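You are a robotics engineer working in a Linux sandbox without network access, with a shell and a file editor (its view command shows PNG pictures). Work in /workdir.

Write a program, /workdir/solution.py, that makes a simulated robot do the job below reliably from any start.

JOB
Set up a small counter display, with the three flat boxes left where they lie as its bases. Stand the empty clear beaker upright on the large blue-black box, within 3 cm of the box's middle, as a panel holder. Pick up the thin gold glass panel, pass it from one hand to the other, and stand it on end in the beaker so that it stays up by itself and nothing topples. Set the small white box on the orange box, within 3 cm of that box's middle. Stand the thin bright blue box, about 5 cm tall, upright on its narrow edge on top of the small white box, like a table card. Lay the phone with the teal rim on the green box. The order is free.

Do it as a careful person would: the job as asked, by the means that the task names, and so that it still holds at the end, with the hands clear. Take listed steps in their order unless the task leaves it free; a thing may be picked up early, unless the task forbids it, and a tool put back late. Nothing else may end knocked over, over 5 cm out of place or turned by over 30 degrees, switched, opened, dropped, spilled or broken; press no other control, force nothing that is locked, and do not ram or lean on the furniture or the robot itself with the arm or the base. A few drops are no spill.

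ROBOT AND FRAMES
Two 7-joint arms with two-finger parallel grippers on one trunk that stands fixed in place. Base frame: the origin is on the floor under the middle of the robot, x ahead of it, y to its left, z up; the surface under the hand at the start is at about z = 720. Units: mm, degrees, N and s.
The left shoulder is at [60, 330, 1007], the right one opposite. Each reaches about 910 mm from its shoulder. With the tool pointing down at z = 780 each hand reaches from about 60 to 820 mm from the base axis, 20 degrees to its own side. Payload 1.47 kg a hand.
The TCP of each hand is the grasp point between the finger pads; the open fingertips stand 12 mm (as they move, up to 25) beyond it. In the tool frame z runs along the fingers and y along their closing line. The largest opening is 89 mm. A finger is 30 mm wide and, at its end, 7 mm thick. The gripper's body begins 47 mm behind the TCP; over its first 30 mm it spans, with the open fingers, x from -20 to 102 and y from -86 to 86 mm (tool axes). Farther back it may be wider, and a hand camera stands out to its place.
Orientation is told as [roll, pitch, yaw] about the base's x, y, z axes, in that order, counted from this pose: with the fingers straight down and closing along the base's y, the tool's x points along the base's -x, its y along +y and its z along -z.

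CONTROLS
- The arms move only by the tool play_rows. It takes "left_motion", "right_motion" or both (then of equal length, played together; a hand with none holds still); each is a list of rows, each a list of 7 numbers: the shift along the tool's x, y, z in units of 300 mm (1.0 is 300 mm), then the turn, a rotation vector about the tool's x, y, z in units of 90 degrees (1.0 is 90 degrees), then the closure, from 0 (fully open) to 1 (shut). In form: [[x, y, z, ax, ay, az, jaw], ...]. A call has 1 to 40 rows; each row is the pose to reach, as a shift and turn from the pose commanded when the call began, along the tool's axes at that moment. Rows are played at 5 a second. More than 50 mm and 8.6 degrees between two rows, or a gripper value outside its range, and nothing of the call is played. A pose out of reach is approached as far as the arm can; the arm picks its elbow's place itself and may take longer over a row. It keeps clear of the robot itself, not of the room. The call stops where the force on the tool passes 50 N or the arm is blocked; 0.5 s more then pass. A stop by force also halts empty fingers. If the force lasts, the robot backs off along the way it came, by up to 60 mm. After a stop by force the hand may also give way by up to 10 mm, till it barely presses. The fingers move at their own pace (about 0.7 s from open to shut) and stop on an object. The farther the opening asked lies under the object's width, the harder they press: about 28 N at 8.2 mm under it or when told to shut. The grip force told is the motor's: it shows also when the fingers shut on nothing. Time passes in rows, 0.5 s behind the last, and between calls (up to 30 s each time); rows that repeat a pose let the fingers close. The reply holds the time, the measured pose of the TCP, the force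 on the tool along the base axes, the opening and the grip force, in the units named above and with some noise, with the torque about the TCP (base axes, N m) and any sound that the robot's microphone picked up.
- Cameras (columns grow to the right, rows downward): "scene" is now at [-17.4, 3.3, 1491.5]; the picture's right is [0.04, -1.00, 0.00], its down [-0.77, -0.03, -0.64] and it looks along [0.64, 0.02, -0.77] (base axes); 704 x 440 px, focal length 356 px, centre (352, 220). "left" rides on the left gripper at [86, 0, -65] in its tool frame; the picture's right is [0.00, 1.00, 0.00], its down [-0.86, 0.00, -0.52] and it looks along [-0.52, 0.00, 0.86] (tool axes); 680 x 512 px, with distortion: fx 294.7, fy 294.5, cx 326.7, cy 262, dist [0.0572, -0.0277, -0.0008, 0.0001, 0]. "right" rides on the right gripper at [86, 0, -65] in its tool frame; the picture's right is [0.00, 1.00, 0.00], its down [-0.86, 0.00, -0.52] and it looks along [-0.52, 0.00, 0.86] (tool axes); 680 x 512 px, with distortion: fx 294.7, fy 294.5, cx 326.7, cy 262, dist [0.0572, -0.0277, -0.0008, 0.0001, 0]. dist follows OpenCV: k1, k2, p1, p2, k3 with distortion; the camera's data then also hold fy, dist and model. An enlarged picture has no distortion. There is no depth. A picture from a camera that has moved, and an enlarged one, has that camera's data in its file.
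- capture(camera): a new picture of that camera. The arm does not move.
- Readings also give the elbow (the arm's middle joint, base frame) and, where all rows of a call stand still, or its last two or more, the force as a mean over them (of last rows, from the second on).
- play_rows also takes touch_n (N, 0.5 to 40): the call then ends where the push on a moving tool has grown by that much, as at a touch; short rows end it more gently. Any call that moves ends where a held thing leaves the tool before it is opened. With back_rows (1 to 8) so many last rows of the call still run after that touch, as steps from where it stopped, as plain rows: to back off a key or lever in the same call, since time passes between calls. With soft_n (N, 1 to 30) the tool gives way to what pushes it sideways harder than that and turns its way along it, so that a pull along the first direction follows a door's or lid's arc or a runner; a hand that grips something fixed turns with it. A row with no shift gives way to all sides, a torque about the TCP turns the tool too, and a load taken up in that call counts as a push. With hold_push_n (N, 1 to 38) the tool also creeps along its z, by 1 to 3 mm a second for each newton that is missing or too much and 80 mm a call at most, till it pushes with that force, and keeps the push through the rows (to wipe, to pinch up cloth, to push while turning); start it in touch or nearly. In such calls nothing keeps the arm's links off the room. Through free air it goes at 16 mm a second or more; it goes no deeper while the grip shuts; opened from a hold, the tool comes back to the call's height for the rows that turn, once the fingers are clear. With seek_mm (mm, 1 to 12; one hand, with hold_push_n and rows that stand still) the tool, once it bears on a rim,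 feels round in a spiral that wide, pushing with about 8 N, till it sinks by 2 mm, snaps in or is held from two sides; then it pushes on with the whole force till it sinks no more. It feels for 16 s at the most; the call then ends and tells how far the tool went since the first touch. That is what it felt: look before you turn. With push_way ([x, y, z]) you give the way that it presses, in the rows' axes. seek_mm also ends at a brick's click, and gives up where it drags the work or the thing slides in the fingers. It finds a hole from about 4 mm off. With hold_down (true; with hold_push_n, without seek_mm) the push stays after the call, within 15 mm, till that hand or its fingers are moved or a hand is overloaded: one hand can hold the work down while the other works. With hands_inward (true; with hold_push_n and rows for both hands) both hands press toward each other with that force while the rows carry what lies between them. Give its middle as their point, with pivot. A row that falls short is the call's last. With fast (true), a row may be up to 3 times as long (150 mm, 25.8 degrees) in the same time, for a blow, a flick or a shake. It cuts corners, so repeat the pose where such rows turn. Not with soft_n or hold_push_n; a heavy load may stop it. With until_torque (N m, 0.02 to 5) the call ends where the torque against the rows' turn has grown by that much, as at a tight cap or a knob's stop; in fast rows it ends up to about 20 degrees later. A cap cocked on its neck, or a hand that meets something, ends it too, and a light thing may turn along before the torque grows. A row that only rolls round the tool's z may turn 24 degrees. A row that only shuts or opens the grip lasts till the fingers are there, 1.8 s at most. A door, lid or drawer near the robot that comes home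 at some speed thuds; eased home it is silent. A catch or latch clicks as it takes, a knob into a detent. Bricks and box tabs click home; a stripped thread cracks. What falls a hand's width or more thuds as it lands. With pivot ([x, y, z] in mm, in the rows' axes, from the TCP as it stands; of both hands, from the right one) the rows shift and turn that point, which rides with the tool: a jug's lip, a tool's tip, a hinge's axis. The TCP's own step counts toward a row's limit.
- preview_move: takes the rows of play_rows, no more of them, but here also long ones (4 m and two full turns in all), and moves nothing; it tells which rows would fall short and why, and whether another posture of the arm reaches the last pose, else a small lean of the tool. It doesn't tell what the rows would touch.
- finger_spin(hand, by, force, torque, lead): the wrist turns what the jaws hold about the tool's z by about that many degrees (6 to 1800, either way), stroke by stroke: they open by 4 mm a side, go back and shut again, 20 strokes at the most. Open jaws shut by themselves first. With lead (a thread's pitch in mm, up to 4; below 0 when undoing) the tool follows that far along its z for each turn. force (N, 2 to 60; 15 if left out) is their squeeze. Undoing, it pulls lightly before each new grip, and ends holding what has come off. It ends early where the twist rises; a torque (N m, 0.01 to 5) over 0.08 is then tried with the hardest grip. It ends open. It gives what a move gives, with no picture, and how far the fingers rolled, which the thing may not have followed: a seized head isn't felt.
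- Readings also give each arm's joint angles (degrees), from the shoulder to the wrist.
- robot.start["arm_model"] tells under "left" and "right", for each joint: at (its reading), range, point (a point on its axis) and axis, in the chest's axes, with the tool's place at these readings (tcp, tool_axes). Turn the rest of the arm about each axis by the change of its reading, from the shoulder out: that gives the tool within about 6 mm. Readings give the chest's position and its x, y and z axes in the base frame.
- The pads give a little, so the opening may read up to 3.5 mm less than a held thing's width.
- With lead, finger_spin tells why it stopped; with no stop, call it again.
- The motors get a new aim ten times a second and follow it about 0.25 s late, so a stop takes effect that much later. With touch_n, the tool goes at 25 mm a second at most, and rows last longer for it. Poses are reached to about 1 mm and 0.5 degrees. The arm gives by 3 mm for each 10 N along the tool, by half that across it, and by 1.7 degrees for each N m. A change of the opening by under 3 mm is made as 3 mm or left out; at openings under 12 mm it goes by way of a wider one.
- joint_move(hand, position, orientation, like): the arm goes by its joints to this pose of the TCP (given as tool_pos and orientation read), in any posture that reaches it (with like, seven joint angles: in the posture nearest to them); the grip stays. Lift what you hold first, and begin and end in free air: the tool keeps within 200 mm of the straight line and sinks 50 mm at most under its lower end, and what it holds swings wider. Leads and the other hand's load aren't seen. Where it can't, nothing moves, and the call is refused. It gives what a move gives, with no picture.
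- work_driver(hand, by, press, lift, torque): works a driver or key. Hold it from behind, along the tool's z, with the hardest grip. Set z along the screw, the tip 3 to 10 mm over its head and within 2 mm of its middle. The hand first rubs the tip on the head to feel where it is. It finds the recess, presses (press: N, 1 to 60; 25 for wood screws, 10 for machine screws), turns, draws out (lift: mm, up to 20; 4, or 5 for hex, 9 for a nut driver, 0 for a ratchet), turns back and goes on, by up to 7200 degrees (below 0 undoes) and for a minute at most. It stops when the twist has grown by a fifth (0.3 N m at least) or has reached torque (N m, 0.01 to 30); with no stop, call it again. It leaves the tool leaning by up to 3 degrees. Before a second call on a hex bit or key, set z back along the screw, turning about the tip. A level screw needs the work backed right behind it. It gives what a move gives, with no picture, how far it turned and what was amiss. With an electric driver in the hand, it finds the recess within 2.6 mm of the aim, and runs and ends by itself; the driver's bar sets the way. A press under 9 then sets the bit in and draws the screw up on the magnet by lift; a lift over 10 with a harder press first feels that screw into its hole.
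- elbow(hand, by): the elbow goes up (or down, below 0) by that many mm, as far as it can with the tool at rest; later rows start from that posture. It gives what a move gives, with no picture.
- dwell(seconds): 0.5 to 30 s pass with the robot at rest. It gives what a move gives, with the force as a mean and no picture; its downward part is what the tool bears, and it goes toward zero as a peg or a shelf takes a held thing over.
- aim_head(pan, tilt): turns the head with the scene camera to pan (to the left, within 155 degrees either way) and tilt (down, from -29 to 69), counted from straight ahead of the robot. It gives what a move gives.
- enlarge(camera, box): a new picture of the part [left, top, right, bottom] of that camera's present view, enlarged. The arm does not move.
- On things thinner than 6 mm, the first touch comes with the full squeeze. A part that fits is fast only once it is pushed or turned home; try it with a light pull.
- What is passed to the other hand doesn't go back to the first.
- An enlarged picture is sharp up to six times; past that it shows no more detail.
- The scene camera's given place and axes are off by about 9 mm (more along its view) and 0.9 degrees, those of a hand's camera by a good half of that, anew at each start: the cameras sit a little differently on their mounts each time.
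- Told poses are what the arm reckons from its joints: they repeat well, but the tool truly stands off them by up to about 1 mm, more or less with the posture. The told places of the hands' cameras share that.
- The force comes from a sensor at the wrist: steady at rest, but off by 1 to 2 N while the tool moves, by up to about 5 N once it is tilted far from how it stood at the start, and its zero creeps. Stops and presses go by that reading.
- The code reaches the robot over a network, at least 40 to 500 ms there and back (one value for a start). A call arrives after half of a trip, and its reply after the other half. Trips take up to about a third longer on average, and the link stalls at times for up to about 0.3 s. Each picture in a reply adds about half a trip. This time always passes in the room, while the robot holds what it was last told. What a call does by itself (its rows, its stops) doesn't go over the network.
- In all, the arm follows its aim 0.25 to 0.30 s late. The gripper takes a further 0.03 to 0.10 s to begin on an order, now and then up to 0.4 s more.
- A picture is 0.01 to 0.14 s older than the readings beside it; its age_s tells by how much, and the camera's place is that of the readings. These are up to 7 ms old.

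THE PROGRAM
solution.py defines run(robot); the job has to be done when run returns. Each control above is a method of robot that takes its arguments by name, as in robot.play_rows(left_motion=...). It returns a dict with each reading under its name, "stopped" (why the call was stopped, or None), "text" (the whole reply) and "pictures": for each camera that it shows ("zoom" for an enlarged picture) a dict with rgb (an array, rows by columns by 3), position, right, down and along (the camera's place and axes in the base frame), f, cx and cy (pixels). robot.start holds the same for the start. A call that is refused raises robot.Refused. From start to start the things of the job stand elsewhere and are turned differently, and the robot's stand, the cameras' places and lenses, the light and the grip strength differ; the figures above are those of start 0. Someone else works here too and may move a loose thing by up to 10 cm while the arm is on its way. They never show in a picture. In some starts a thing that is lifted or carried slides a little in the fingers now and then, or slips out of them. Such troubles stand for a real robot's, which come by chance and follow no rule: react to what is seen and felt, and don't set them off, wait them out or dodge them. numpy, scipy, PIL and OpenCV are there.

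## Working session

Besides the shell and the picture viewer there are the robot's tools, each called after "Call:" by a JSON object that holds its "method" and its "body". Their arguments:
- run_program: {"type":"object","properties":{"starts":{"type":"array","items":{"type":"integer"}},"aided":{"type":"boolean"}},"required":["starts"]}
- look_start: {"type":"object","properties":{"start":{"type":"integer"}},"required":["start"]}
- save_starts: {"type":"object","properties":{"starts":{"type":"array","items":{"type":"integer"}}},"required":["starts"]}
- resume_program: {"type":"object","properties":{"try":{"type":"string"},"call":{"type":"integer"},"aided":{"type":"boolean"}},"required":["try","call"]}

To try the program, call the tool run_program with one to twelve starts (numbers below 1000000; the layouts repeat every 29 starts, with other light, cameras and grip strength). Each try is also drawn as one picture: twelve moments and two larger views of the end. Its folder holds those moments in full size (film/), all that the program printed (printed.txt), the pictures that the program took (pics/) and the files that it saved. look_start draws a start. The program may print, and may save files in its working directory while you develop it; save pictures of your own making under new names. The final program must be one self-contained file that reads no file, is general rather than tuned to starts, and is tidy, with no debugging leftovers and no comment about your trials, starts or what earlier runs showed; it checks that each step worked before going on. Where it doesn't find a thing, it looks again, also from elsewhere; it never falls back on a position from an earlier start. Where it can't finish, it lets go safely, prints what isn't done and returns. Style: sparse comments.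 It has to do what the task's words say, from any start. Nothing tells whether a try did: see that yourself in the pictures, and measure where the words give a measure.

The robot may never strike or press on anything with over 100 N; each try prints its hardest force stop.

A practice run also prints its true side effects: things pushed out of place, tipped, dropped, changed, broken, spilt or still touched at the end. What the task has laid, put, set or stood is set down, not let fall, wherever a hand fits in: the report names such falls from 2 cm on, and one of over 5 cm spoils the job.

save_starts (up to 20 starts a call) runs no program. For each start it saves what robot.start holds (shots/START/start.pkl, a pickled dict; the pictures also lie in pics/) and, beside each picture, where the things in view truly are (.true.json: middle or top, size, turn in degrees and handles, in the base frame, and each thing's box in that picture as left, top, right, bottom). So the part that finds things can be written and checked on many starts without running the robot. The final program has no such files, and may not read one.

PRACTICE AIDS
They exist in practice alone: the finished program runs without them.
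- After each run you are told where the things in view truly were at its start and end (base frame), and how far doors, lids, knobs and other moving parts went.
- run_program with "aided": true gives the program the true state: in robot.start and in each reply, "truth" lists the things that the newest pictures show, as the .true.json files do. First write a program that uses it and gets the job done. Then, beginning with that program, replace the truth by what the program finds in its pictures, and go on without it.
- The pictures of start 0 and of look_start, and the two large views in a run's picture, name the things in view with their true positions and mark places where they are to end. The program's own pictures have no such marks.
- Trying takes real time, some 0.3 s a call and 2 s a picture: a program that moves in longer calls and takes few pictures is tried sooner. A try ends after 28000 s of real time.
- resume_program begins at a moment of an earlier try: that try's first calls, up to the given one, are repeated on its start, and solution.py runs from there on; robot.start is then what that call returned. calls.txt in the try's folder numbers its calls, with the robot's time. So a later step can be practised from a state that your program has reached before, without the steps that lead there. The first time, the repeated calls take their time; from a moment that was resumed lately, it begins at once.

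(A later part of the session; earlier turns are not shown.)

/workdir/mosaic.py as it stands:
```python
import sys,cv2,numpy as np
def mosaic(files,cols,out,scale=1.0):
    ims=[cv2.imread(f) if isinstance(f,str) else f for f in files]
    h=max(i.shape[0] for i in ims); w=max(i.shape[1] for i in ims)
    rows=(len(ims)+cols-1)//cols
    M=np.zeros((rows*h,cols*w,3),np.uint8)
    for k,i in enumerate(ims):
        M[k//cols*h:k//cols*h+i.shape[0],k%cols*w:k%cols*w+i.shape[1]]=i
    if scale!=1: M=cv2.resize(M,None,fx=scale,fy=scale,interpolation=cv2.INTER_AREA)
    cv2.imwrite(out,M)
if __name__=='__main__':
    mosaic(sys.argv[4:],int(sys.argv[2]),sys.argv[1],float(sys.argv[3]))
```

```bash
cd /workdir; cp final_022.py solution.py; cat src/e_eyes.py src/d_view.py
```

```text
# ---------------------------------------------------------------- finding things

LEVELS = TABLE + np.array([0, 8, 16, 28, 40, 55, 70, 90, 110, 135, 160, 190, 220, 260])
REACHABLE = np.hypot(MAP_X, MAP_Y) < 980
FLAT = np.eye(4)
NUDGES = ((16, 0), (-16, 0), (0, 16), (0, -16))


def template(shape, yaw, hollow):
    """A filter that answers to this flat shape, or to its border alone, against its surroundings."""
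    size = int(abs(shape).max() * 1.5 / CELL) + 5
    inside = np.zeros((2 * size + 1,) * 2, np.uint8)
    outline = (shape @ turn(z=yaw)[:2, :2].T / CELL + size)[:, ::-1]
    cv2.fillConvexPoly(inside, cv2.convexHull(np.round(outline * 16).astype(np.int32)), 1, shift=4)
    ring = cv2.dilate(inside, disc(3 if hollow else 4)) - cv2.dilate(inside, disc(0 if hollow else 1))
    inside -= hollow * cv2.erode(inside, disc(3))
    return (inside / inside.sum() - ring / ring.sum()).astype(np.float32)


class Eyes:
    def __init__(self, robot, arms):
        self.robot, self.arms, self.things = robot, arms, {}
        self.mounts = {camera: np.zeros(6) for camera in ("scene", *arms)}
        self.free = np.zeros((len(LEVELS), *GRID), bool)
        self.clutter, self.bare, self.edge, self.scene = np.zeros(GRID), np.ones(GRID, np.uint8), CORNER[0], None

    def look(self, camera, box=None):
        reply = self.robot.capture(camera=camera) if box is None else self.robot.enlarge(camera=camera, box=box)
        hands = [solid for arm in self.arms.values() for solid in arm.solids()]
        return View(next(iter(reply["pictures"].values())), self.mounts[camera], hands,
                    [thing.solid() for thing in self.things.values()])

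    def close_up(self, point, span):
        """The scene camera's enlarged view of a stretch of that many mm around a point."""
        self.scene = self.scene or self.look("scene")
        (pixel,), (depth,) = self.scene.project(np.array([point], float))
        limit = np.array(self.scene.valid.shape[::-1])
        size = limit * np.clip(span * self.scene.K[0, 0] / depth / limit[0], 1 / 6, 1)
        corner = np.clip(pixel - size / 2, 0, limit - size)
        return self.look("scene", [int(v) for v in (*corner, *corner + size)])

    def overview(self):
        return [self.close_up((580, y, TABLE), 850) for y in (230, -230)]

    def unblocked(self, view, thing):
        """The pixels in which nothing known stands before the thing."""
        return view.clear([other.solid() for other in self.things.values()
                           if other.name not in (thing.name, "beaker") and other.centre[2] > thing.top])

    def fit(self, things, views, radii, freedom=SLIDING, mounts=()):
        """Draws the things' outlines onto the views' edges. Returns the share of them that is seen there."""
        pairs = [(view, thing, self.unblocked(view, thing)) for view in views for thing in things if view.shows(thing.solid())]
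        moved = np.zeros(len(things) * len(freedom))
        for radius in radii:
            sightings = [Sighting(view, thing, radius, clear) for view, thing, clear in pairs if view.shows(thing.solid())]
            adjust(sightings, things, freedom, moved, mounts, max(radius / 4, 0.6))
        visible = sum(s.visible.sum() for s in sightings)
        return sum(s.matched() for s in sightings) / max([visible, 1] + [0.4 * len(s.visible) for s in sightings])

    def guesses(self, name, views, rests=(FLAT,), floors=((TABLE, True),)):
        """Poses at which the views, laid over each other in level planes, have the thing's colour and size."""
        found = []
        for rest, (floor, area) in product(rests, floors):
            model = Thing(name, rest)
            model.pose = shift(z=floor + model.height / 2) @ rest
            shape = apply(model.pose, model.visible_corners())
            tube = name == "beaker" and model.upright
            tall = model.upright and model.height > 40
            levels = np.linspace(floor + model.height / 8, model.top, 4) if tall else [shape[:, 2].mean()]
            total, weight = np.zeros(GRID, np.float32), np.full(GRID, 0.3 * len(levels), np.float32)
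            for view in views:
                clear = self.unblocked(view, model)
                total += sum(view.on_plane(cv2.blur((view.look(name) - 0.5) * clear, (3, 3)), z) for z in levels)
                weight += sum(view.on_plane(clear, z) for z in levels)
            yaws = [0] if tube else range(-84, 96, 12)
            scores = np.array([cv2.filter2D(total / weight, -1, template(shape[:, :2], yaw, name == "beaker")) for yaw in yaws])
            best = scores.max(0) * (area & REACHABLE) * (1 + cv2.dilate(self.bare, disc(4))) / 2
            for i, j in np.argwhere((best == cv2.dilate(best, np.ones((11, 11)))) & (best > (0.06 if tube else 0.12))):
                pose = shift(MAP_X[i, j], MAP_Y[i, j]) @ turn(z=yaws[scores[:, i, j].argmax()]) @ model.pose
                found.append((best[i, j], pose))
        return sorted(found, key=lambda guess: -guess[0])[:8 * len(rests)]

    def find(self, name, views, rests=(FLAT,), floors=((TABLE, True),), freedoms=(SLIDING,), hints=()):
        """Looks for the thing, also where it was last known. Notes its pose and tells whether it was found."""
        known = self.things.get(name)
        guesses = self.guesses(name, views, rests, floors)
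        guesses += [(likeness, shift(*nudge) @ pose) for likeness, pose in guesses[:2] for nudge in NUDGES]
        guesses += [(0.3, pose) for pose in hints]
        if name == "white box":
            guesses += [(likeness, about(pose[:3, 3], turn(z=90)) @ pose) for likeness, pose in guesses[:4]]
        ranked = []
        for (likeness, pose), freedom in product(guesses + ([(1.1, known.pose)] if known else []), freedoms):
            thing = Thing(name, pose)
            unmoved = known is not None and pose is known.pose
            share = self.fit([thing], views, (8, 5, 3) if unmoved else (14, 6, 3), freedom)
            share -= 0.15 * (not unmoved and self.clutter[cells(thing.centre)] > 0)
            if share > (0.5 if unmoved else 0.68) - 0.1 * (name == "beaker"):
                ranked.append((share + likeness / 3 - 0.06 * (freedom is FREE), thing))
        if ranked:
            best = max(ranked, key=lambda pair: pair[0])[1]
            self.things.setdefault(name, best).pose = best.pose
        return bool(ranked)

    def track(self, thing, views):
        """Looks for the thing, resting as it did, as far as someone may have moved it without its resting otherwise."""
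        propped = thing.name == "panel" and thing.height > 4
        stacked = TABLE + 4 < thing.foot < TABLE + 60
        near = np.hypot(MAP_X - thing.centre[0], MAP_Y - thing.centre[1]) < (20 if propped or stacked else 130)
        rest, freedoms = shift(*-thing.centre) @ thing.pose, (SLIDING, FREE) if propped else (SLIDING,)
        return self.find(thing.name, views, [rest], [(thing.foot, near)], freedoms)

    def seek(self, name, views):
        """Looks for a thing that may have fallen anywhere and onto any side, or leans on something."""
        held = [arm.load for arm in self.arms.values()]
        floors = [(TABLE, True)] + [(t.top, footprint(t, 8)) for t in self.things.values()
                                    if t.name not in (name, "beaker", "panel", "blue box") and t not in held]
        rests = [FLAT, turn(x=90), turn(y=90)][:{"white box": 3, "blue box": 3, "beaker": 2}.get(name, 1)]
        hints = [seated(self.things["beaker"], yaw) for yaw in range(0, 180, 15) if name == "panel" and "beaker" in self.things]
        return self.find(name, views, rests, floors, (SLIDING, FREE), hints)

    def refit(self, arm, views):
        """Measures how the load lies in the hand, where it may slide and swing between the pads."""
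        tool, axes, best = arm.pose, arm.pose[:3, :3].T, (0.5, arm.load.pose)
        for swing, sunk in product((0, -8, 8, -16, 16, -26, 26, -38, 38, -52, 52), (0, 10)):
            thing = Thing(arm.load.name, shift(z=-sunk) @ tool @ turn(y=swing) @ arm.in_hand)
            freedom = np.block([[axes, 0 * axes], [np.radians(np.cross(axes, thing.centre - tool[:3, 3])), axes]])
            share = self.fit([thing], views, (12, 7, 3, 3), freedom * np.c_[[4, 0.5, 4, 2, 4, 2]])
            best = max(best, (share - abs(swing) / 400, thing.pose), key=lambda pair: pair[0])
        arm.load.pose, arm.in_hand = best[1], inverse(tool) @ best[1]

    def take_stock(self, views):
        """Finds all things and, from them, the cameras' true places. Returns the names of those not found."""
        def calibrate(radii):
            boxes = [thing for name, thing in self.things.items() if name.endswith("box")]
            self.fit(boxes, views, radii, mounts=list(self.mounts.values()))

        self.things.clear()
        for name in (*BASES, "blue box"):
            for _, pose in self.guesses(name, views)[:1]:
                self.things[name] = Thing(name, pose)
        calibrate((22, 10, 4))
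        self.things.clear()
        if self.find("panel", views, floors=[(z, True) for z in TABLE + np.arange(0, 130, 20)], freedoms=(LEVEL,)):
            (x, y, _), height = self.things["panel"].centre, max(self.things["panel"].foot - TABLE, 0)
            self.things["stand"] = Thing("stand", shift(x, y, TABLE + height / 2), (*SIZES["stand"][:2], height))
        for name in (*BASES, "blue box", "white box", "phone", "beaker"):
            self.find(name, views)
        calibrate((4, 3))
        return [name for name in (*BASES, *GOALS) if name not in self.things]

    def carve(self, views):
        """Maps the clutter: wherever wood or a known thing's top is seen, the space before it is free."""
        things = self.things.values()
        for view in views:
            clear = view.clear()
            wood = (cv2.medianBlur(view.look("wood"), 5) > 0.5) & ~view.cover([thing.solid() for thing in things], 2)
            for free, z in zip(self.free, LEVELS):
                seen = wood | view.cover([thing.solid() for thing in things if thing.top < z], 2)
                free |= view.on_plane(seen * clear, z) > 0.9
        for thing in things:
            self.free[0] |= footprint(thing, 8) & (thing.foot < TABLE + 5)
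        self.bare = cv2.morphologyEx(self.free[0].astype(np.uint8), cv2.MORPH_CLOSE, disc(2))
        self.edge = np.percentile(MAP_X[self.bare[:, abs(MAP_Y[0]) < 350].argmax(0), 0], 70) + CELL
        table = np.zeros(GRID, np.uint8)
        cv2.fillConvexPoly(table, cv2.convexHull(cv2.findNonZero(cv2.erode(self.bare, disc(3)))), 1)
        heights = np.where(self.free.any(0), LEVELS[self.free.argmax(0)], LEVELS[-1]) * ~self.free[0] * table
        self.clutter = cv2.morphologyEx(heights.astype(np.float32), cv2.MORPH_OPEN, np.ones((3, 3)))


# ---------------------------------------------------------------- pictures

WOOD = np.array([198, 175, 115], np.float32)


def ramp(x, a, b):
    return np.clip((x - a) / (b - a), 0, 1)


def band(x, a, b, soft):
    return ramp(x, a - soft, a) * ramp(x, b + soft, b)


def dimmed_wood(r, b, g):
    """Clear glass shows as wood that is darker than the wood around it."""
    wood = LOOKS["wood"](r, b, g)
    total, weight = (cv2.blur(cv2.blur(image, (111, 111)), (111, 111)) for image in (wood * (r + g), wood))
    return 0.4 * (1 - wood) * ramp(g, -1, -0.7) + wood * ramp(total / (weight + 1e-3) - r - g, -0.04, 0.12)


# How much a pixel looks like a thing, from log(red / green), log(blue / green) and log(green / wood's green).
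LOOKS = {
    "wood": lambda r, b, g: band(r, 0.03, 0.22, 0.04) * band(b, -0.7, -0.24, 0.08) * ramp(g, -1.0, -0.7),
    "dark box": lambda r, b, g: ramp(g, -0.3, -0.7) * band(b, -0.2, 0.4, 0.15) * band(r, -0.25, 0.12, 0.1),
    "orange box": lambda r, b, g: ramp(r, 0.22, 0.36) * ramp(b + 0.8 * r, 0.1, -0.1),
    "green box": lambda r, b, g: ramp(r, -0.05, -0.25) * ramp(b - 0.5 * r, 0.05, -0.08),
    "blue box": lambda r, b, g: ramp(b, 0.3, 0.7) * ramp(r, -0.6, -0.35),
    "white box": lambda r, b, g: band(b, -0.06, 0.14, 0.16) * band(r, -0.08, 0.08, 0.08) * ramp(g, -0.5, -0.15),
    "teal": lambda r, b, g: ramp(r, -0.08, -0.22) * band(b - 0.2 * r, -0.2, 0.1, 0.1),
    "phone": lambda r, b, g: np.maximum(ramp(g, -0.2, -0.7) * ramp(b, -0.35, -0.2), LOOKS["teal"](r, b, g)),
    "panel": lambda r, b, g: band(b, -0.29, -0.15, 0.1) * band(r, 0.05, 0.17, 0.04) * ramp(g, -0.9, -0.6),
    "beaker": dimmed_wood,
}


def sample(image, pixels):
    pixels = pixels.astype(np.float32)
    return cv2.remap(image, pixels[..., 0], pixels[..., 1], cv2.INTER_LINEAR)


class View:
    """A picture, white-balanced on the wood. The mount, shared per camera, corrects its told place."""

    def __init__(self, picture, mount, hands, things):
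        self.told, self.mount = frame(picture["position"], picture["along"], picture["right"]), mount
        self.K = np.array([[picture["f"], 0, picture["cx"] - 0.5],
                           [0, picture.get("fy", picture["f"]), picture["cy"] - 0.5], [0, 0, 1]])
        rgb, valid = picture["rgb"].astype(np.float32), np.ones(picture["rgb"].shape[:2], np.float32)
        if picture.get("dist") is not None:
            rgb, valid = (cv2.undistort(image, self.K, np.array(picture["dist"], float)) for image in (rgb, valid))
        self.rgb, self.valid = cv2.GaussianBlur(rgb, (0, 0), 0.6) + 3, valid > 0.99
        r, b, g = self.tones()
        wood = (r > 0) & (r < 0.3) & (b < -0.25) & (b > -0.8) & (g > -1) & ~self.cover(things)
        if wood.mean() > 0.03:
            self.rgb *= WOOD / np.median(self.rgb[wood], 0)
        self.hands, self.looks = hands, {}

    def tones(self):
        red, green, blue = cv2.split(np.log(self.rgb))
        return red - green, blue - green, green - np.log(WOOD[1])

    def look(self, name):
        if name not in self.looks:
            printed = self.look("white box") / 2 if name in BASES else 0
            self.looks[name] = np.maximum(LOOKS[name](*self.tones()), printed).astype(np.float32)
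        return self.looks[name]

    @property
    def pose(self):
        return self.told @ shift(*self.mount[:3]) @ turn(*self.mount[3:])

    def project(self, points):
        local = apply(inverse(self.pose), points) @ self.K.T
        return local[..., :2] / np.maximum(local[..., 2:], 5), local[..., 2]

    def shows(self, points):
        pixels, depth = self.project(points)
        return depth.min() > 15 and (pixels.max(0) > 0).all() and (pixels.min(0) < self.valid.shape[::-1]).all()

    def cover(self, solids, margin=0):
        """The pixels that these convex solids cover."""
        mask = np.zeros(self.valid.shape, np.uint8)
        for points in solids:
            pixels, depth = self.project(points)
            if depth.max() > 10:
                outline = cv2.convexHull(np.round(pixels[depth > 10].clip(-2e4, 2e4)).astype(np.int32))
                cv2.fillConvexPoly(mask, outline, 1)
                if margin:
                    cv2.polylines(mask, [outline], True, 1, 2 * margin)
        return mask > 0

    def clear(self, solids=()):
        return (self.valid & ~self.cover(self.hands, 6) & ~self.cover(solids, 2)).astype(np.float32)

    def shows_wood(self, thing):
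        """Whether bare table is seen where the thing should hide it."""
        inside = cv2.erode(self.cover([apply(thing.pose, thing.visible_corners())]).astype(np.float32), disc(8)) * self.clear()
        return np.sum(inside * self.look("wood")) > 0.06 * (inside.sum() + 200)

    def shows_print(self, thing, end):
        """Whether the face at this end of the thing's z bears a line of print."""
        x, y = np.meshgrid(np.arange(-4, 4, 0.5), np.arange(6 - thing.size[1] / 2, thing.size[1] / 2 - 6, 0.5))
        face = sample(self.rgb, self.project(apply(thing.pose, np.dstack([x, y, 0 * x + end * thing.size[2] / 2])))[0])
        ink = face[..., :2].mean(2) / face.max(2).mean()
        return np.std(cv2.blur(ink, (5, 3)) - cv2.blur(ink, (5, 15))) > 0.012

    def on_plane(self, image, z):
        """The image as it falls on the map's cells at a height."""
        H = self.K @ inverse(self.pose)[:3] @ [[0, CELL, CORNER[0]], [CELL, 0, CORNER[1]], [0, 0, z], [0, 0, 1]]
        ahead = H[2, 0] * np.arange(GRID[1]) + H[2, 1] * np.arange(GRID[0])[:, None] + H[2, 2] > 20
        return cv2.warpPerspective(image, H, GRID[::-1], flags=cv2.INTER_LINEAR | cv2.WARP_INVERSE_MAP) * ahead


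class Sighting:
    """Where a thing's outline is found in a view, within a radius (mm) of where it is expected."""
    INNER, OUTER = np.s_[:, 2:-14], np.s_[:, 14:-2]

    def __init__(self, view, thing, radius, clear):
        self.view, self.thing = view, thing
        self.points, self.normals = self.outline()
        pixels, depth = view.project(apply(thing.pose, self.points))
        zoom = view.K[0, 0] / depth.mean()
        pitch = 0.5 * max(1, zoom * (1.1 if thing.name == "beaker" else 0.6))
        count = int(max(radius * zoom / pitch, 8))
        steps = np.arange(-count - 8, count + 9) * pitch
        strip = pixels[:, None] + steps[:, None] * self.normals[:, None]
        contrast, response, visible = (self.glass_edges if thing.name == "beaker" else self.edges)(strip)
        clear = sample(clear, strip) > 0.99
        visible, steps = visible & clear[self.INNER] & clear[self.OUTER], steps[8:-8]
        best = np.argmax(response * visible * (1 - 0.5 * (steps / steps[-1]) ** 2), 1)
        rows = np.arange(len(best))
        near = np.clip(best[:, None] + np.arange(-3, 4), 0, len(steps) - 1)
        peak = contrast[rows[:, None], near] ** 4 + 1e-9
        self.targets = pixels + (np.sum(steps[near] * peak, 1) / peak.sum(1))[:, None] * self.normals
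        self.visible, self.tolerance = visible[:, count], 1 + 0.8 * zoom
        self.weights = ramp((response * visible)[rows, best], 3, 10) * self.visible

    def outline(self):
        """Evenly spread points of the thing on its silhouette, with their outward normals in the picture."""
        corners = self.thing.visible_corners()
        pixels = self.view.project(apply(self.thing.pose, corners))[0]
        ring = cv2.convexHull(pixels.astype(np.float32), returnPoints=False).ravel()
        sides = pixels[np.roll(ring, -1)] - pixels[ring]
        marks = np.concatenate([[0], np.cumsum(norm(sides))])
        at = np.linspace(0, marks[-1], int(np.clip(marks[-1] / 4, 24, 120)), endpoint=False) + 1e-3
        k = np.clip(np.searchsorted(marks, at) - 1, 0, len(ring) - 1)
        t = ((at - marks[k]) / (marks[k + 1] - marks[k]))[:, None]
        return corners[ring[k]] * (1 - t) + corners[np.roll(ring, -1)[k]] * t, unit(sides[k][:, ::-1] * [1, -1])

    def edges(self, strip):
        colour = sample(self.view.rgb, strip) * ([1.4, 0.4, 0.4] if self.thing.name == "phone" else 1)
        contrast = norm(cv2.blur(colour[:, 10:-6] - colour[:, 6:-10], (1, 3)))
        like = cv2.blur(sample(self.view.look(self.thing.name), strip), (5, 3))
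        return contrast, contrast * np.maximum(0.15 + like[self.INNER] - like[self.OUTER], 0), True

    def glass_edges(self, strip):
        """Glass darkens the wood behind it and hazes the dark box; its foot has no sharp edge."""
        red = sample(self.view.rgb, strip)[..., 0]
        wood, dark = (cv2.erode(sample(self.view.look(name), strip), np.ones((1, 11)))[:, 8:-8] > level
                      for name, level in (("wood", 0.2), ("dark box", 0.6)))
        step = np.clip(red[:, 10:-6] - red[:, 6:-10], -25, 25) * (1.0 * wood - 1.5 * dark)
        contrast = 1.2 * np.maximum(cv2.blur(step, (1, 7)), 0)
        return contrast, contrast, (wood | dark) & (self.points[:, 2:] > BEAKER_PROFILE[0][1] + 1)

    def misfit(self):
        return dot(self.view.project(apply(self.thing.pose, self.points))[0] - self.targets, self.normals)

    def matched(self):
        """How many points of the outline lie on an edge of the right colour."""
        matched = self.weights * (abs(self.misfit()) < self.tolerance)
        if self.thing.name != "phone":
            return matched.sum()
        rim = sample(self.view.look("teal"), self.targets[:, None] - np.arange(4)[:, None] * self.normals[:, None])
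        return matched.sum() * (0.3 + 0.7 * ramp(matched @ rim.max(1) / (matched.sum() + 1), 0.03, 0.25))

    def slopes(self):
        """How the misfit grows as the thing (base axes) and the camera (own axes) shift and turn."""
        pose, world = self.view.pose, apply(self.thing.pose, self.points)
        local = apply(inverse(pose), world)
        slope = np.c_[self.normals, -dot(self.normals, local[:, :2]) / local[:, 2]] * self.view.K[0, 0] / local[:, 2:]
        outer = slope @ pose[:3, :3].T
        twist = np.cross(world - self.thing.centre, outer)
        if self.thing.name in ROUND:
            twist = across(twist, self.thing.pose[:3, 2])
        return np.c_[outer, np.radians(twist)], -np.c_[slope, np.radians(np.cross(local, slope))]


# Rows are the ways in which a thing may differ from its expected pose, each by its likely amount.
FREE = 10 * np.eye(6)
SLIDING, LEVEL = FREE[[0, 1, 5]], FREE[[0, 1, 2, 5]]
MOUNT_ERROR = np.array([6, 6, 8, 0.7, 0.7, 0.7])


def adjust(sightings, things, freedom, moved, mounts, scale):
    """Moves the things, within their freedom, and the mounts so that the outlines meet their targets."""
    count = len(freedom)
    stiffness = np.concatenate([np.ones(len(moved))] + [MOUNT_ERROR ** -2] * len(mounts))
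    for _ in range(4):
        H, pull = np.diag(stiffness), -stiffness * np.concatenate([moved, *mounts])
        for s in sightings:
            misfit, (of_thing, of_camera) = s.misfit(), s.slopes()
            J = np.hstack([of_thing @ freedom.T * (thing is s.thing) for thing in things] +
                          [of_camera * (mount is s.view.mount) for mount in mounts])
            weights = s.weights / (1 + (misfit / scale / s.tolerance) ** 2) / s.tolerance ** 2
            H, pull = H + J.T * weights @ J, pull - J.T * weights @ misfit
        step = np.linalg.solve(H, pull)
        moved += step[:len(moved)]
        for thing, v in zip(things, step[:len(moved)].reshape(-1, count) @ freedom):
            thing.pose = shift(*v[:3]) @ about(thing.centre, turn(*v[3:])) @ thing.pose
        for mount, v in zip(mounts, step[len(moved):].reshape(-1, 6)):
            mount += v
```

```bash
cd /workdir; cat src/a_geom.py src/z_dev.py; cat rh.py show.py t_refit.py brief.sh
```

```text
"""Sets up the counter display: beaker with panel, white box with blue card, phone."""
from itertools import product, takewhile

import cv2
import numpy as np
from scipy.spatial.distance import cdist
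from scipy.spatial.transform import Rotation

TABLE = 720.0
OPEN, SQUEEZE = 88.7, 9.0
SIZES = {
    "dark box": (100, 190, 35), "orange box": (95, 180, 25), "green box": (85, 120, 22),
    "white box": (42, 46, 26), "blue box": (15, 62, 50), "phone": (71, 148, 8),
    "panel": (71, 149, 2), "beaker": (80, 80, 115), "stand": (74, 74, 0),
}
CORNER_RADIUS = {"phone": 9, "panel": 9, "beaker": 40, "stand": 37}
BEAKER_PROFILE = ((0.965, -55), (1, 57.5))
BEAKER_FACETS = 14
MOUTH, SEAT = 37.0, 27.0  # the beaker's inner radius at the rim; the height at which its taper bears the panel
BASES = ("dark box", "orange box", "green box")
ROUND, GLASS = ("beaker", "stand"), ("beaker", "panel")
GOALS = {"beaker": "dark box", "phone": "green box", "white box": "orange box", "blue box": "white box", "panel": "beaker"}


class Trouble(Exception):
    """A step did not go as planned."""


# ---------------------------------------------------------------- geometry

UP = np.array([0.0, 0.0, 1.0])
inverse = np.linalg.inv


def norm(v):
    return np.linalg.norm(v, axis=-1)


def unit(v):
    return v / np.maximum(norm(v), 1e-9)[..., None]


def dot(a, b):
    return np.sum(a * b, axis=-1)


def across(v, axis):
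    return v - axis * dot(v, axis)[..., None]


def shift(x=0.0, y=0.0, z=0.0):
    T = np.eye(4)
    T[:3, 3] = x, y, z
    return T


def turn(x=0.0, y=0.0, z=0.0):
    T = np.eye(4)
    T[:3, :3] = cv2.Rodrigues(np.radians([x, y, z]))[0]
    return T


def about(point, T):
    return shift(*point) @ T @ shift(*np.negative(point))


def frame(position, z, x):
    z = unit(np.asarray(z, float))
    x = unit(across(np.asarray(x, float), z))
    T = np.tile(np.eye(4), (*z.shape[:-1], 1, 1))
    T[..., :3, :] = np.stack([x, np.cross(z, x), z, position], -1)
    return T


def apply(T, points):
    return points @ np.swapaxes(T[..., :3, :3], -1, -2) + T[..., None, :3, 3]


def apart(A, B):
    """Distance and angle between two poses."""
    cosine = (np.sum(A[:3, :3] * B[:3, :3]) - 1) / 2
    return norm(A[:3, 3] - B[:3, 3]), np.degrees(np.arccos(np.clip(cosine, -1, 1)))


def blend(A, B, t):
    rotvec = Rotation.from_matrix(A[:3, :3].T @ B[:3, :3]).as_rotvec(degrees=True)
    return shift(*(t * (B[:3, 3] - A[:3, 3]))) @ A @ turn(*(t * rotvec))


def heading(v):
    return np.degrees(np.arctan2(v[1], v[0]))


def block(x, y, z, step=np.inf):
    """Points on the surface of a box given by its three ranges."""
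    axes = [np.linspace(a, b, max(int(np.ceil(abs(b - a) / step)), 1) + 1) for a, b in (x, y, z)]
    points = np.array(list(product(*axes)))
    return points[((points == points.min(0)) | (points == points.max(0))).any(1)]


DOWN = turn(y=180)


class Thing:
    def __init__(self, name, pose, size=None):
        self.name, self.pose = name, pose
        self.size = np.array(SIZES[name] if size is None else size, float)
        half, radius = self.size / 2, CORNER_RADIUS.get(name, 0)
        arc = np.linspace(0, np.pi / 2, 1 + radius // 3)
        quarter = half[:2] - radius + radius * np.c_[np.cos(arc), np.sin(arc)]
        ring = np.unique(np.vstack([quarter * sign for sign in product((1, -1), repeat=2)]).round(6), axis=0)
        profile = BEAKER_PROFILE if name == "beaker" else ((1, -half[2]), (1, half[2]))
        self.corners = np.vstack([np.c_[ring * scale, np.full(len(ring), z)] for scale, z in profile])
        self.skin = self.corners if name in ROUND else block(*zip(-half, half), step=25)

    @property
    def centre(self):
        return self.pose[:3, 3]

    @property
    def height(self):
        return np.abs(self.pose[2, :3]) @ self.size

    @property
    def top(self):
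        return self.centre[2] + self.height / 2

    @property
    def foot(self):
        return self.centre[2] - self.height / 2

    @property
    def upright(self):
        return abs(self.pose[2, 2]) > 0.97

    @property
    def on_end(self):
        return abs(self.pose[2, 1]) > 0.8

    def drop_level(self):
        """Takes it to rest on the table, on the face that is lowest."""
        k = np.argmax(abs(self.pose[2, :3]))
        axis = self.pose[:3, k] * np.sign(self.pose[2, k])
        self.pose = about(self.centre, turn(*np.degrees(np.arccos(min(axis[2], 1))) * unit(np.cross(axis, UP)))) @ self.pose
        self.pose = shift(z=TABLE - self.foot) @ self.pose

    def solid(self):
        return apply(self.pose, self.corners)

    def visible_corners(self):
        """Of the white box only the top stands out from what is around it."""
        return self.corners[np.argsort(self.solid()[:, 2])[4:]] if self.name == "white box" else self.corners

    def offset_from(self, other):
        return norm(self.centre[:2] - other.centre[:2])


def seated(beaker, yaw, end=1):
    """The pose of the panel that stands in the beaker with this end up."""
    return shift(*beaker.centre[:2], beaker.foot + SEAT + SIZES["panel"][1] / 2) @ turn(z=yaw) @ turn(x=90 * end)




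# ================================================================ development logging only
import pickle, time, traceback
DBG = open('dbg.txt', 'w')
LOG = []
JOB = []
def print(*a):
    DBG.write((f"[{JOB[0].readings['t']:.0f}] " if JOB else '') + ' '.join(map(str, a)) + '\n'); DBG.flush()
TRUE = {"screen box": "dark box", "back cover box": "orange box", "battery box": "green box", "wipes box": "white box",
        "blue flux box": "blue box", "teal phone": "phone", "gold glass back": "panel", "clear water beaker": "beaker"}
TRUTH = {}
STACK = []
def note_truth(truth):
    for t in truth or []:
        key = (t.get("centre"), t.get("yaw"), t.get("tilt"))
        name = TRUE.get(t["name"], t["name"])
        if name in TRUTH and TRUTH[name] != key and (np.abs(np.subtract(TRUTH[name][0], key[0])).max() > 1.5 or TRUTH[name][1:] != key[1:]):
            print("      truth", name, key, t.get("foot_top_z"))
        TRUTH[name] = key
def show(thing):
    tilt = np.degrees(np.arccos(min(abs(thing.pose[2, 2]), 1)))
    out = f"{thing.name} {thing.centre.round(1).tolist()} yaw {heading(thing.pose[:3, 0]):.0f} tilt {tilt:.0f}"
    return out + (f" ERR {(thing.centre - TRUTH[thing.name][0]).round(1).tolist()}" if thing.name in TRUTH else "")
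def state(arm):
    span, roll, bend = arm.posture(arm.pose)
    return (f"{arm.side} {arm.read('tool_pos')} {arm.read('orientation')} gap {arm.gap} grip {arm.read('gripper_force')} F {arm.read('contact_force')} "
            f"span {span:.0f} J {np.round(arm.read('joint angles')).astype(int).tolist()} {(arm.readings['stopped'] or '')[:70]}")
class Spy:
    def __init__(self, robot):
        self.robot, self.start, self.Refused, self.count = robot, robot.start, robot.Refused, 0
    def __getattr__(self, name):
        def call(**k):
            self.count += 1
            reply = getattr(self.robot, name)(**k)
            if name in ("capture", "enlarge"):
                picture = dict(list(reply["pictures"].values())[0]); picture["rgb"] = cv2.imencode(".png", picture["rgb"])[1]
                job = JOB[0]
                LOG.append(dict(camera=k["camera"], tag="/".join(STACK), picture=picture, truth=reply.get("truth"), box=k.get("box"), call=self.count,
                                readings={k: v for k, v in job.readings.items() if k not in ("pictures", "text", "truth")},
                                things={n: (t.pose.copy(), t.size.copy()) for n, t in job.things.items()},
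                                mounts={n: m.copy() for n, m in job.eyes.mounts.items()},
                                loads={s: (a.load.name, a.in_hand) for s, a in job.arms.items() if a.load}))
                note_truth(reply.get("truth"))
            elif name != "play_rows":
                print("   ", name, k.get("hand", ""), reply.get("stopped") or "")
            for line in (reply.get("text") or "").splitlines():
                if "sound" in line.lower() or "heard" in line.lower(): print("    SOUND", line[:150])
            return reply
        return call
def traced(cls, name, before=None, after=None):
    inner = getattr(cls, name)
    def outer(self, *a, **k):
        STACK.append(name); t0 = time.process_time()
        if before and before(self, *a, **k) != '' or name in ('survey', 'review', 'sweep'): print(" " * len(STACK) + f"> {name} (call {JOB[0].robot.count} pic {len(LOG)})", before(self, *a, **k))
        try:
            result = inner(self, *a, **k)
            if after: print(" " * len(STACK) + f"< {name}", after(self, result, *a, **k), f"cpu {time.process_time() - t0:.1f}" * (time.process_time() - t0 > 1.5))
            return result
        except Trouble as trouble:
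            if not hasattr(trouble, "told"):
                trouble.told = True
                for arm in JOB[0].arms.values(): print("    !!", state(arm))
            raise
        finally:
            STACK.pop()
    setattr(cls, name, outer)
for _n in ("survey", "review", "sweep", "give_up"): traced(Job, _n, lambda s, *a: "", lambda s, r, *a: s.unseen)
for _n in ("set_down", "pass_panel", "stand_panel"): traced(Job, _n, lambda s, arm: arm.load.name + " " + arm.side)
traced(Job, "pick_up", lambda s, t, arm, g: f"{t.name} {arm.side} own {g.cost:.1f} lean {np.degrees(np.arccos(-g.pose[2, 2])):.0f}")
traced(Job, "plan", None, lambda s, r, t: f"{t.name} cost {r[0]:.1f} {r[1].side if r[1] else None}")
traced(Job, "find_top", lambda s, t: show(t) + f" z {t.pose[:3, 2].round(2)}", lambda s, r, t: f"z {t.pose[:3, 2].round(2)}")
traced(Job, "way_out", None, lambda s, r, t: f"{t.name} {r and (r[0].side, r[1], (r[2][-1] @ inverse(r[2][0]) @ t.pose)[:3, 3].round(), apart(r[2][0], r[2][-1]))}")
traced(Arm, "rise", lambda s, *a: state(s) if "make_room" in STACK else "")
traced(Job, "make_room")
traced(Job, "gauge", None, lambda s, r, arm: f"widest {s.widest % PITCH:.1f}")
traced(Job, "lower", None, lambda s, r, arm, goal: f"{r} above goal {arm.pose[2, 3] - goal[2, 3]:.1f}")
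traced(Job, "aim_panel", None, lambda s, r, arm: f"seat {r[:3, 3].round(1)}")
traced(Job, "let_go", lambda s, arm, pose: show(arm.load))
traced(Job, "travel", None, lambda s, r, arm, goal: state(arm))
traced(Arm, "feel", None, lambda s, r, *a: f"{r} {state(s)}")
traced(Arm, "set_opening", None, lambda s, r, *a: f"{s.side} {s.opening:.0f} gap {s.gap} grip {s.read('gripper_force')} F {s.read('contact_force')}")
traced(Eyes, "take_stock", None, lambda s, r, v: "\n      ".join([str(r)] + [show(t) for t in s.things.values()] + [str({k: m.round(1).tolist() for k, m in s.mounts.items()})]))
traced(Eyes, "track", None, lambda s, r, t, v: f"{r} {show(t)} share {getattr(s, 'share', None)}")
traced(Eyes, "seek", None, lambda s, r, n, v: f"{r} {show(s.things[n]) if n in s.things else n}")
traced(Eyes, "refit", None, lambda s, r, arm, v: f"{show(arm.load)} share {getattr(s, 'share', None)} in hand {arm.in_hand[:3, 3].round(1)} {Rotation.from_matrix(arm.in_hand[:3, :3]).as_euler('xyz', degrees=True).round(1)}")
_fit = Eyes.fit
def fit(self, things, *a, **k):
    share = _fit(self, things, *a, **k)
    self.share = (getattr(self, "share", []) if STACK[-1:] != ["refit"] else [])[-3:] + [round(float(share), 2)]
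    return share
Eyes.fit = fit
def run(robot):
    job = Job(Spy(robot)); JOB[:] = [job]
    note_truth(robot.start.get("truth"))
    try:
        dev_run(job)
    except Exception:
        print(traceback.format_exc())
    finally:
        print("END", job.robot.count, "calls")
        pickle.dump(LOG, open("log.pkl", "wb"))
def dev_run(job):
    job.run()
"""Replay helpers for the new logs."""
import pickle,glob,time,sys
for f in ('a_geom','b_arm','c_plan','d_view','e_eyes','f_job'): exec(open(f'src/{f}.py').read())
from mosaic import mosaic
cv2.setNumThreads(1)
TRUE = {"screen box": "dark box", "back cover box": "orange box", "battery box": "green box", "wipes box": "white box",
        "blue flux box": "blue box", "teal phone": "phone", "gold glass back": "panel", "clear water beaker": "beaker"}
class FakeRobot:
    def capture(s,**k):
        p=dict(s.e['picture']); p['rgb']=cv2.imdecode(p['rgb'],1); return {'pictures':{'a':p}}
def load(r): return pickle.load(open(r+'/log.pkl','rb'))
def job_at(log,k):
    e=log[k]; f=FakeRobot(); f.start=dict(e['readings']); J=Job(f)
    for n,(p,s) in e['things'].items(): J.things[n]=Thing(n,p.copy(),s)
    for n,m in e['mounts'].items(): J.eyes.mounts[n][:]=m
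    for s,(n,ih) in e['loads'].items(): J.arms[s].load=J.things[n]; J.arms[s].in_hand=ih
    return J
def view(J,e):
    J.readings.update(e['readings']); J.robot.e=e; v=J.eyes.look(e['camera']); v.entry=e; return v
def truth(e): return {TRUE.get(t['name'],t['name']):t for t in e['truth'] or []}
def survey_views(J,log): return [view(J,e) for e in log if e['tag'].startswith('survey') and (e['camera']!='scene' or e['box'])]
def draw(view,sightings,scale=1):
    im=np.clip(view.rgb,0,255).astype(np.uint8)[...,::-1].copy(); m=view.clear()<.5; im[m]//=2; im[m,0]+=60
    im=cv2.resize(im,None,fx=scale,fy=scale,interpolation=cv2.INTER_CUBIC)
    for s in sightings:
        if s.view is not view: continue
        px=view.project(apply(s.thing.pose,s.points))[0]
        for p,q,w,v in zip(px,s.targets,s.weights,s.visible):
            cv2.circle(im,tuple(np.round((p+.5)*scale-.5).astype(int)),1,(255,0,255) if v else (255,255,0),-1)
            if w>.3: cv2.circle(im,tuple(np.round((q+.5)*scale-.5).astype(int)),1,(0,0,255),-1)
    return im
def sight(J,v,t,r=3): return draw(v,[Sighting(v,t,r,J.eyes.unblocked(v,t))] if v.shows(t.solid()) else [])
import pickle,sys,cv2
from mosaic import mosaic
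log=pickle.load(open(sys.argv[1]+'/log.pkl','rb'))
if len(sys.argv)==2: print([(k,e['camera'][0],e['tag']) for k,e in enumerate(log)])
else:
    ims=[]
    for k in sys.argv[2:]:
        e=log[int(k)]; im=cv2.imdecode(e['picture']['rgb'],1)[...,::-1].copy(); cv2.putText(im,f"{k} {e['camera']} {e['tag']}",(5,18),0,.6,(255,0,255),2); ims.append(im)
    mosaic(ims,3 if len(ims)>4 else 2,'v/m.png',0.72 if len(ims)>4 else 1)
from rh import *
import glob
for r in sys.argv[1:]:
    log=load(r); k=0
    while k<len(log):
        e=log[k]
        if e['tag']=='pass_panel' or e['tag'].endswith('aim_panel'):
            n=3 if e['tag']=='pass_panel' else 2
            J=job_at(log,k); arm=[a for a in J.arms.values() if a.load][0]; vs=[view(J,x) for x in log[k:k+n]]
            tr={}
            for x in log[k:k+n]: tr.update(truth(x))
            t0=time.time(); old=arm.in_hand; J.eyes.refit(arm,vs); p=arm.load.pose; t=tr['panel']
            share=J.eyes.fit([Thing('panel',p.copy())],vs,(3,),0.001*np.eye(6))
            tilt=np.degrees(np.arccos(abs(p[2,2])))
            print(r[-7:],e['tag'][-9:],k,'err',(p[:3,3]-t['centre']).round(1),'tilt %.1f/%s'%(tilt,t.get('tilt')),'yaw %.1f/%s'%(heading(p[:3,1]),t['yaw']),'moved',np.round(apart(old,arm.in_hand),1),'share %.2f cpu %.1f'%(share,time.time()-t0))
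            k+=n
        else: k+=1
#!/bin/bash
# brief.sh 015
for r in runs/$1_*; do echo "== $r lower: $(grep 'above goal' $r/dbg.txt | awk '{print $NF}' | tr '\n' ' ') grip $(grep -m1 -o 'gap 7[0-9.]* grip [1-9][0-9.]*' $r/dbg.txt | awk '{print $NF}')"; grep -E "Setback|Not |SOUND|Traceback|< seek|< review \['|< take_stock \['|< sweep \['" $r/dbg.txt | cut -c1-170; done
```

```bash
cd /workdir; python3 t_refit.py runs/025_start32 runs/025_start35 2>&1 | cut -c1-200; python3 show.py runs/025_start32 47 48 49 50
```

```text
start32 ass_panel 26 err [0.7 0.  0.8] tilt 45.0/45 yaw 90.5/91.0 moved [0.9 0.7] share 0.81 cpu 0.5
start32 aim_panel 47 err [  5.7  -0.5 -15.7] tilt 89.6/90 yaw -7.6/-47.0 moved [18.6  4.5] share 0.89 cpu 0.3
start32 aim_panel 49 err [ 2.3 -1.1 -8.4] tilt 89.6/90 yaw 130.6/-41.0 moved [7.7 2.1] share 0.94 cpu 0.4
start32 aim_panel 51 err [  5.4  -0.6 -15.8] tilt 89.7/90 yaw -19.5/-8.0 moved [8.4 2.2] share 0.90 cpu 0.4
start32 aim_panel 53 err [ 2.8 -0.9 -8.8] tilt 89.7/90 yaw 135.5/-39.0 moved [7.7 2.8] share 0.97 cpu 0.4
start32 aim_panel 59 err [  6.2  -1.  -15.3] tilt 89.9/90 yaw -16.8/-9.0 moved [6.7 1.8] share 0.94 cpu 0.4
start32 aim_panel 61 err [ 3.2 -1.4 -8.8] tilt 90.0/90 yaw 140.8/-36.0 moved [6.8 2.5] share 0.96 cpu 0.4
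start32 aim_panel 63 err [  7.   -0.8 -16.5] tilt 89.7/90 yaw -21.3/-2.0 moved [8.7 2. ] share 0.94 cpu 0.4
start32 aim_panel 65 err [ 3.9 -2.2 -8.9] tilt 90.0/90 yaw 140.9/-36.0 moved [8.7 2.9] share 0.97 cpu 0.4
start32 aim_panel 71 err [  7.3  -0.9 -16.8] tilt 90.0/90 yaw -13.3/-14.0 moved [8.7 2.7] share 0.93 cpu 0.4
start32 aim_panel 73 err [ 4.1 -1.5 -8.8] tilt 89.9/90 yaw 142.9/-34.0 moved [7.7 2.5] share 0.96 cpu 0.4
start32 aim_panel 75 err [  7.2  -1.  -16.5] tilt 89.7/90 yaw -21.3/15.0 moved [8.5 2.1] share 0.93 cpu 0.4
start32 aim_panel 77 err [ 3.8 -2.  -9.1] tilt 89.7/90 yaw 135.9/-40.0 moved [8.8 2.8] share 0.97 cpu 0.3
start32 aim_panel 83 err [  6.9  -1.  -15.7] tilt 89.8/90 yaw -16.6/143.0 moved [7.  2.3] share 0.96 cpu 0.3
start32 aim_panel 85 err [ 4.  -2.2 -8.7] tilt 89.9/90 yaw 137.9/-37.0 moved [6.8 2.3] share 0.95 cpu 0.3
start32 aim_panel 87 err [ 3.8 -1.9 -8.6] tilt 89.8/90 yaw 112.7/-45.0 moved [0.4 0.3] share 0.95 cpu 0.3
start32 aim_panel 89 err [ 4.4 -2.3 -9.4] tilt 89.7/90 yaw -75.9/90.0 moved [0.8 0.2] share 0.95 cpu 0.4
start32 aim_panel 95 err [  7.   -0.6 -16.5] tilt 89.9/90 yaw -15.2/138.0 moved [7.6 2.5] share 0.96 cpu 0.3
start32 aim_panel 97 err [ 4.6 -1.6 -9.9] tilt 89.8/90 yaw 137.6/-39.0 moved [7.6 2.6] share 0.97 cpu 0.3
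start32 aim_panel 99 err [ 4.1 -1.6 -9.5] tilt 89.8/90 yaw 66.5/115.0 moved [0.4 0.2] share 0.95 cpu 0.3
start32 aim_panel 101 err [ 4.3 -1.9 -9.8] tilt 89.7/90 yaw 55.0/-153.0 moved [0.8 0.1] share 0.95 cpu 0.3
start32 aim_panel 107 err [  7.7  -0.7 -17. ] tilt 90.0/90 yaw -12.5/165.0 moved [7.8 2.6] share 0.97 cpu 0.3
start32 aim_panel 109 err [ 4.4 -1.6 -8.7] tilt 89.8/90 yaw 137.4/-38.0 moved [8.3 2.7] share 0.97 cpu 0.3
start32 aim_panel 111 err [ 4.7 -1.7 -8.9] tilt 89.8/90 yaw -179.0/83.0 moved [0.3 0.2] share 0.94 cpu 0.3
start32 aim_panel 113 err [ 4.4 -2.1 -8.4] tilt 90.0/90 yaw -3.8/115.0 moved [0.1 0.1] share 0.94 cpu 0.3
start32 aim_panel 119 err [  7.8  -0.5 -16.5] tilt 90.0/90 yaw -14.2/114.0 moved [8.1 2.6] share 0.92 cpu 0.3
start32 aim_panel 121 err [ 4.4 -2.3 -9.5] tilt 89.9/90 yaw 139.6/-36.0 moved [7.9 2.2] share 0.96 cpu 0.3
start32 aim_panel 123 err [ 4.2 -1.9 -9. ] tilt 89.8/90 yaw 97.2/138.0 moved [0.9 0.5] share 0.94 cpu 0.3
start32 aim_panel 125 err [ 4.6 -2.4 -9.2] tilt 89.9/90 yaw -61.0/113.0 moved [0.6 0.1] share 0.96 cpu 0.3
start32 aim_panel 131 err [  7.7  -1.1 -16.9] tilt 90.0/90 yaw -14.0/159.0 moved [7.3 2.3] share 0.96 cpu 0.3
start32 aim_panel 133 err [ 4.6 -2.4 -9.1] tilt 89.7/90 yaw 134.6/-42.0 moved [7.8 2.4] share 0.95 cpu 0.3
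start32 aim_panel 135 err [  4.8  -1.8 -10. ] tilt 89.9/90 yaw -5.5/129.0 moved [0.8 0.1] share 0.94 cpu 0.3
start32 aim_panel 137 err [ 4.  -1.9 -8.4] tilt 89.9/90 yaw -50.1/121.0 moved [0.7 0.2] share 0.96 cpu 0.3
start32 aim_panel 143 err [ 4.2 -2.  -9.1] tilt 90.0/90 yaw 145.4/106.0 moved [0.6 0.1] share 0.95 cpu 0.4
start32 aim_panel 145 err [ 4.7 -2.4 -9.1] tilt 89.9/90 yaw -51.9/114.0 moved [0.4 0.3] share 0.95 cpu 0.3
start32 aim_panel 147 err [ 4.3 -2.3 -9.2] tilt 89.8/90 yaw -11.6/135.0 moved [0.1 0. ] share 0.95 cpu 0.4
start32 aim_panel 149 err [ 3.9 -2.5 -8.7] tilt 89.6/91 yaw -169.1/62.0 moved [0.4 0.3] share 0.96 cpu 0.4
start35 ass_panel 26 err [ 0.3 -0.9 -0.8] tilt 14.5/15 yaw 89.8/90.0 moved [6.4 0.4] share 1.00 cpu 0.5
start35 aim_panel 57 err [ 6.7  0.9 -9.5] tilt 86.7/90 yaw 14.9/-2.0 moved [12.1  3.5] share 0.47 cpu 0.3
start35 aim_panel 59 err [ 5.7  1.1 -8.4] tilt 89.6/86 yaw 159.2/16.0 moved [2.  0.4] share 0.61 cpu 0.3
start35 aim_panel 61 err [ 5.8  1.4 -8.1] tilt 89.5/87 yaw -142.2/21.0 moved [0.7 0.5] share 0.62 cpu 0.4
start35 aim_panel 63 err [ 4.9  1.6 -7.5] tilt 90.0/87 yaw -106.1/22.0 moved [0.5 0.2] share 0.56 cpu 0.4
start35 aim_panel 65 err [ 5.8  1.2 -8.2] tilt 89.9/87 yaw -112.9/16.0 moved [0.3 0.3] share 0.58 cpu 0.4
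start35 aim_panel 71 err [ 5.   1.3 -8.4] tilt 89.7/87 yaw 18.8/9.0 moved [0.2 0.2] share 0.57 cpu 0.4
start35 aim_panel 73 err [ 5.8  1.2 -8.3] tilt 89.9/87 yaw -127.2/12.0 moved [0.2 0.2] share 0.56 cpu 0.4
start35 aim_panel 75 err [ 5.8  1.1 -7.3] tilt 89.9/87 yaw 143.8/12.0 moved [0.5 0.3] share 0.56 cpu 0.4
start35 aim_panel 77 err [ 5.8  1.8 -7.9] tilt 89.6/87 yaw -47.0/13.0 moved [1.  0.5] share 0.57 cpu 0.4
start35 aim_panel 83 err [ 5.8  1.8 -8.5] tilt 89.8/87 yaw 58.8/4.0 moved [0.8 0.5] share 0.62 cpu 0.4
start35 aim_panel 85 err [ 5.6  1.5 -7.7] tilt 90.0/87 yaw -112.9/12.0 moved [0.1 0.3] share 0.60 cpu 0.4
start35 aim_panel 87 err [ 4.9  0.9 -7.3] tilt 89.9/87 yaw 34.6/14.0 moved [1.  0.2] share 0.61 cpu 0.4
start35 aim_panel 89 err [ 5.1  1.2 -8.2] tilt 89.7/88 yaw -52.8/14.0 moved [1.1 0.5] share 0.61 cpu 0.4
start35 aim_panel 95 err [ 5.1  1.5 -8.2] tilt 89.8/87 yaw 54.1/3.0 moved [0.6 0.3] share 0.59 cpu 0.4
```

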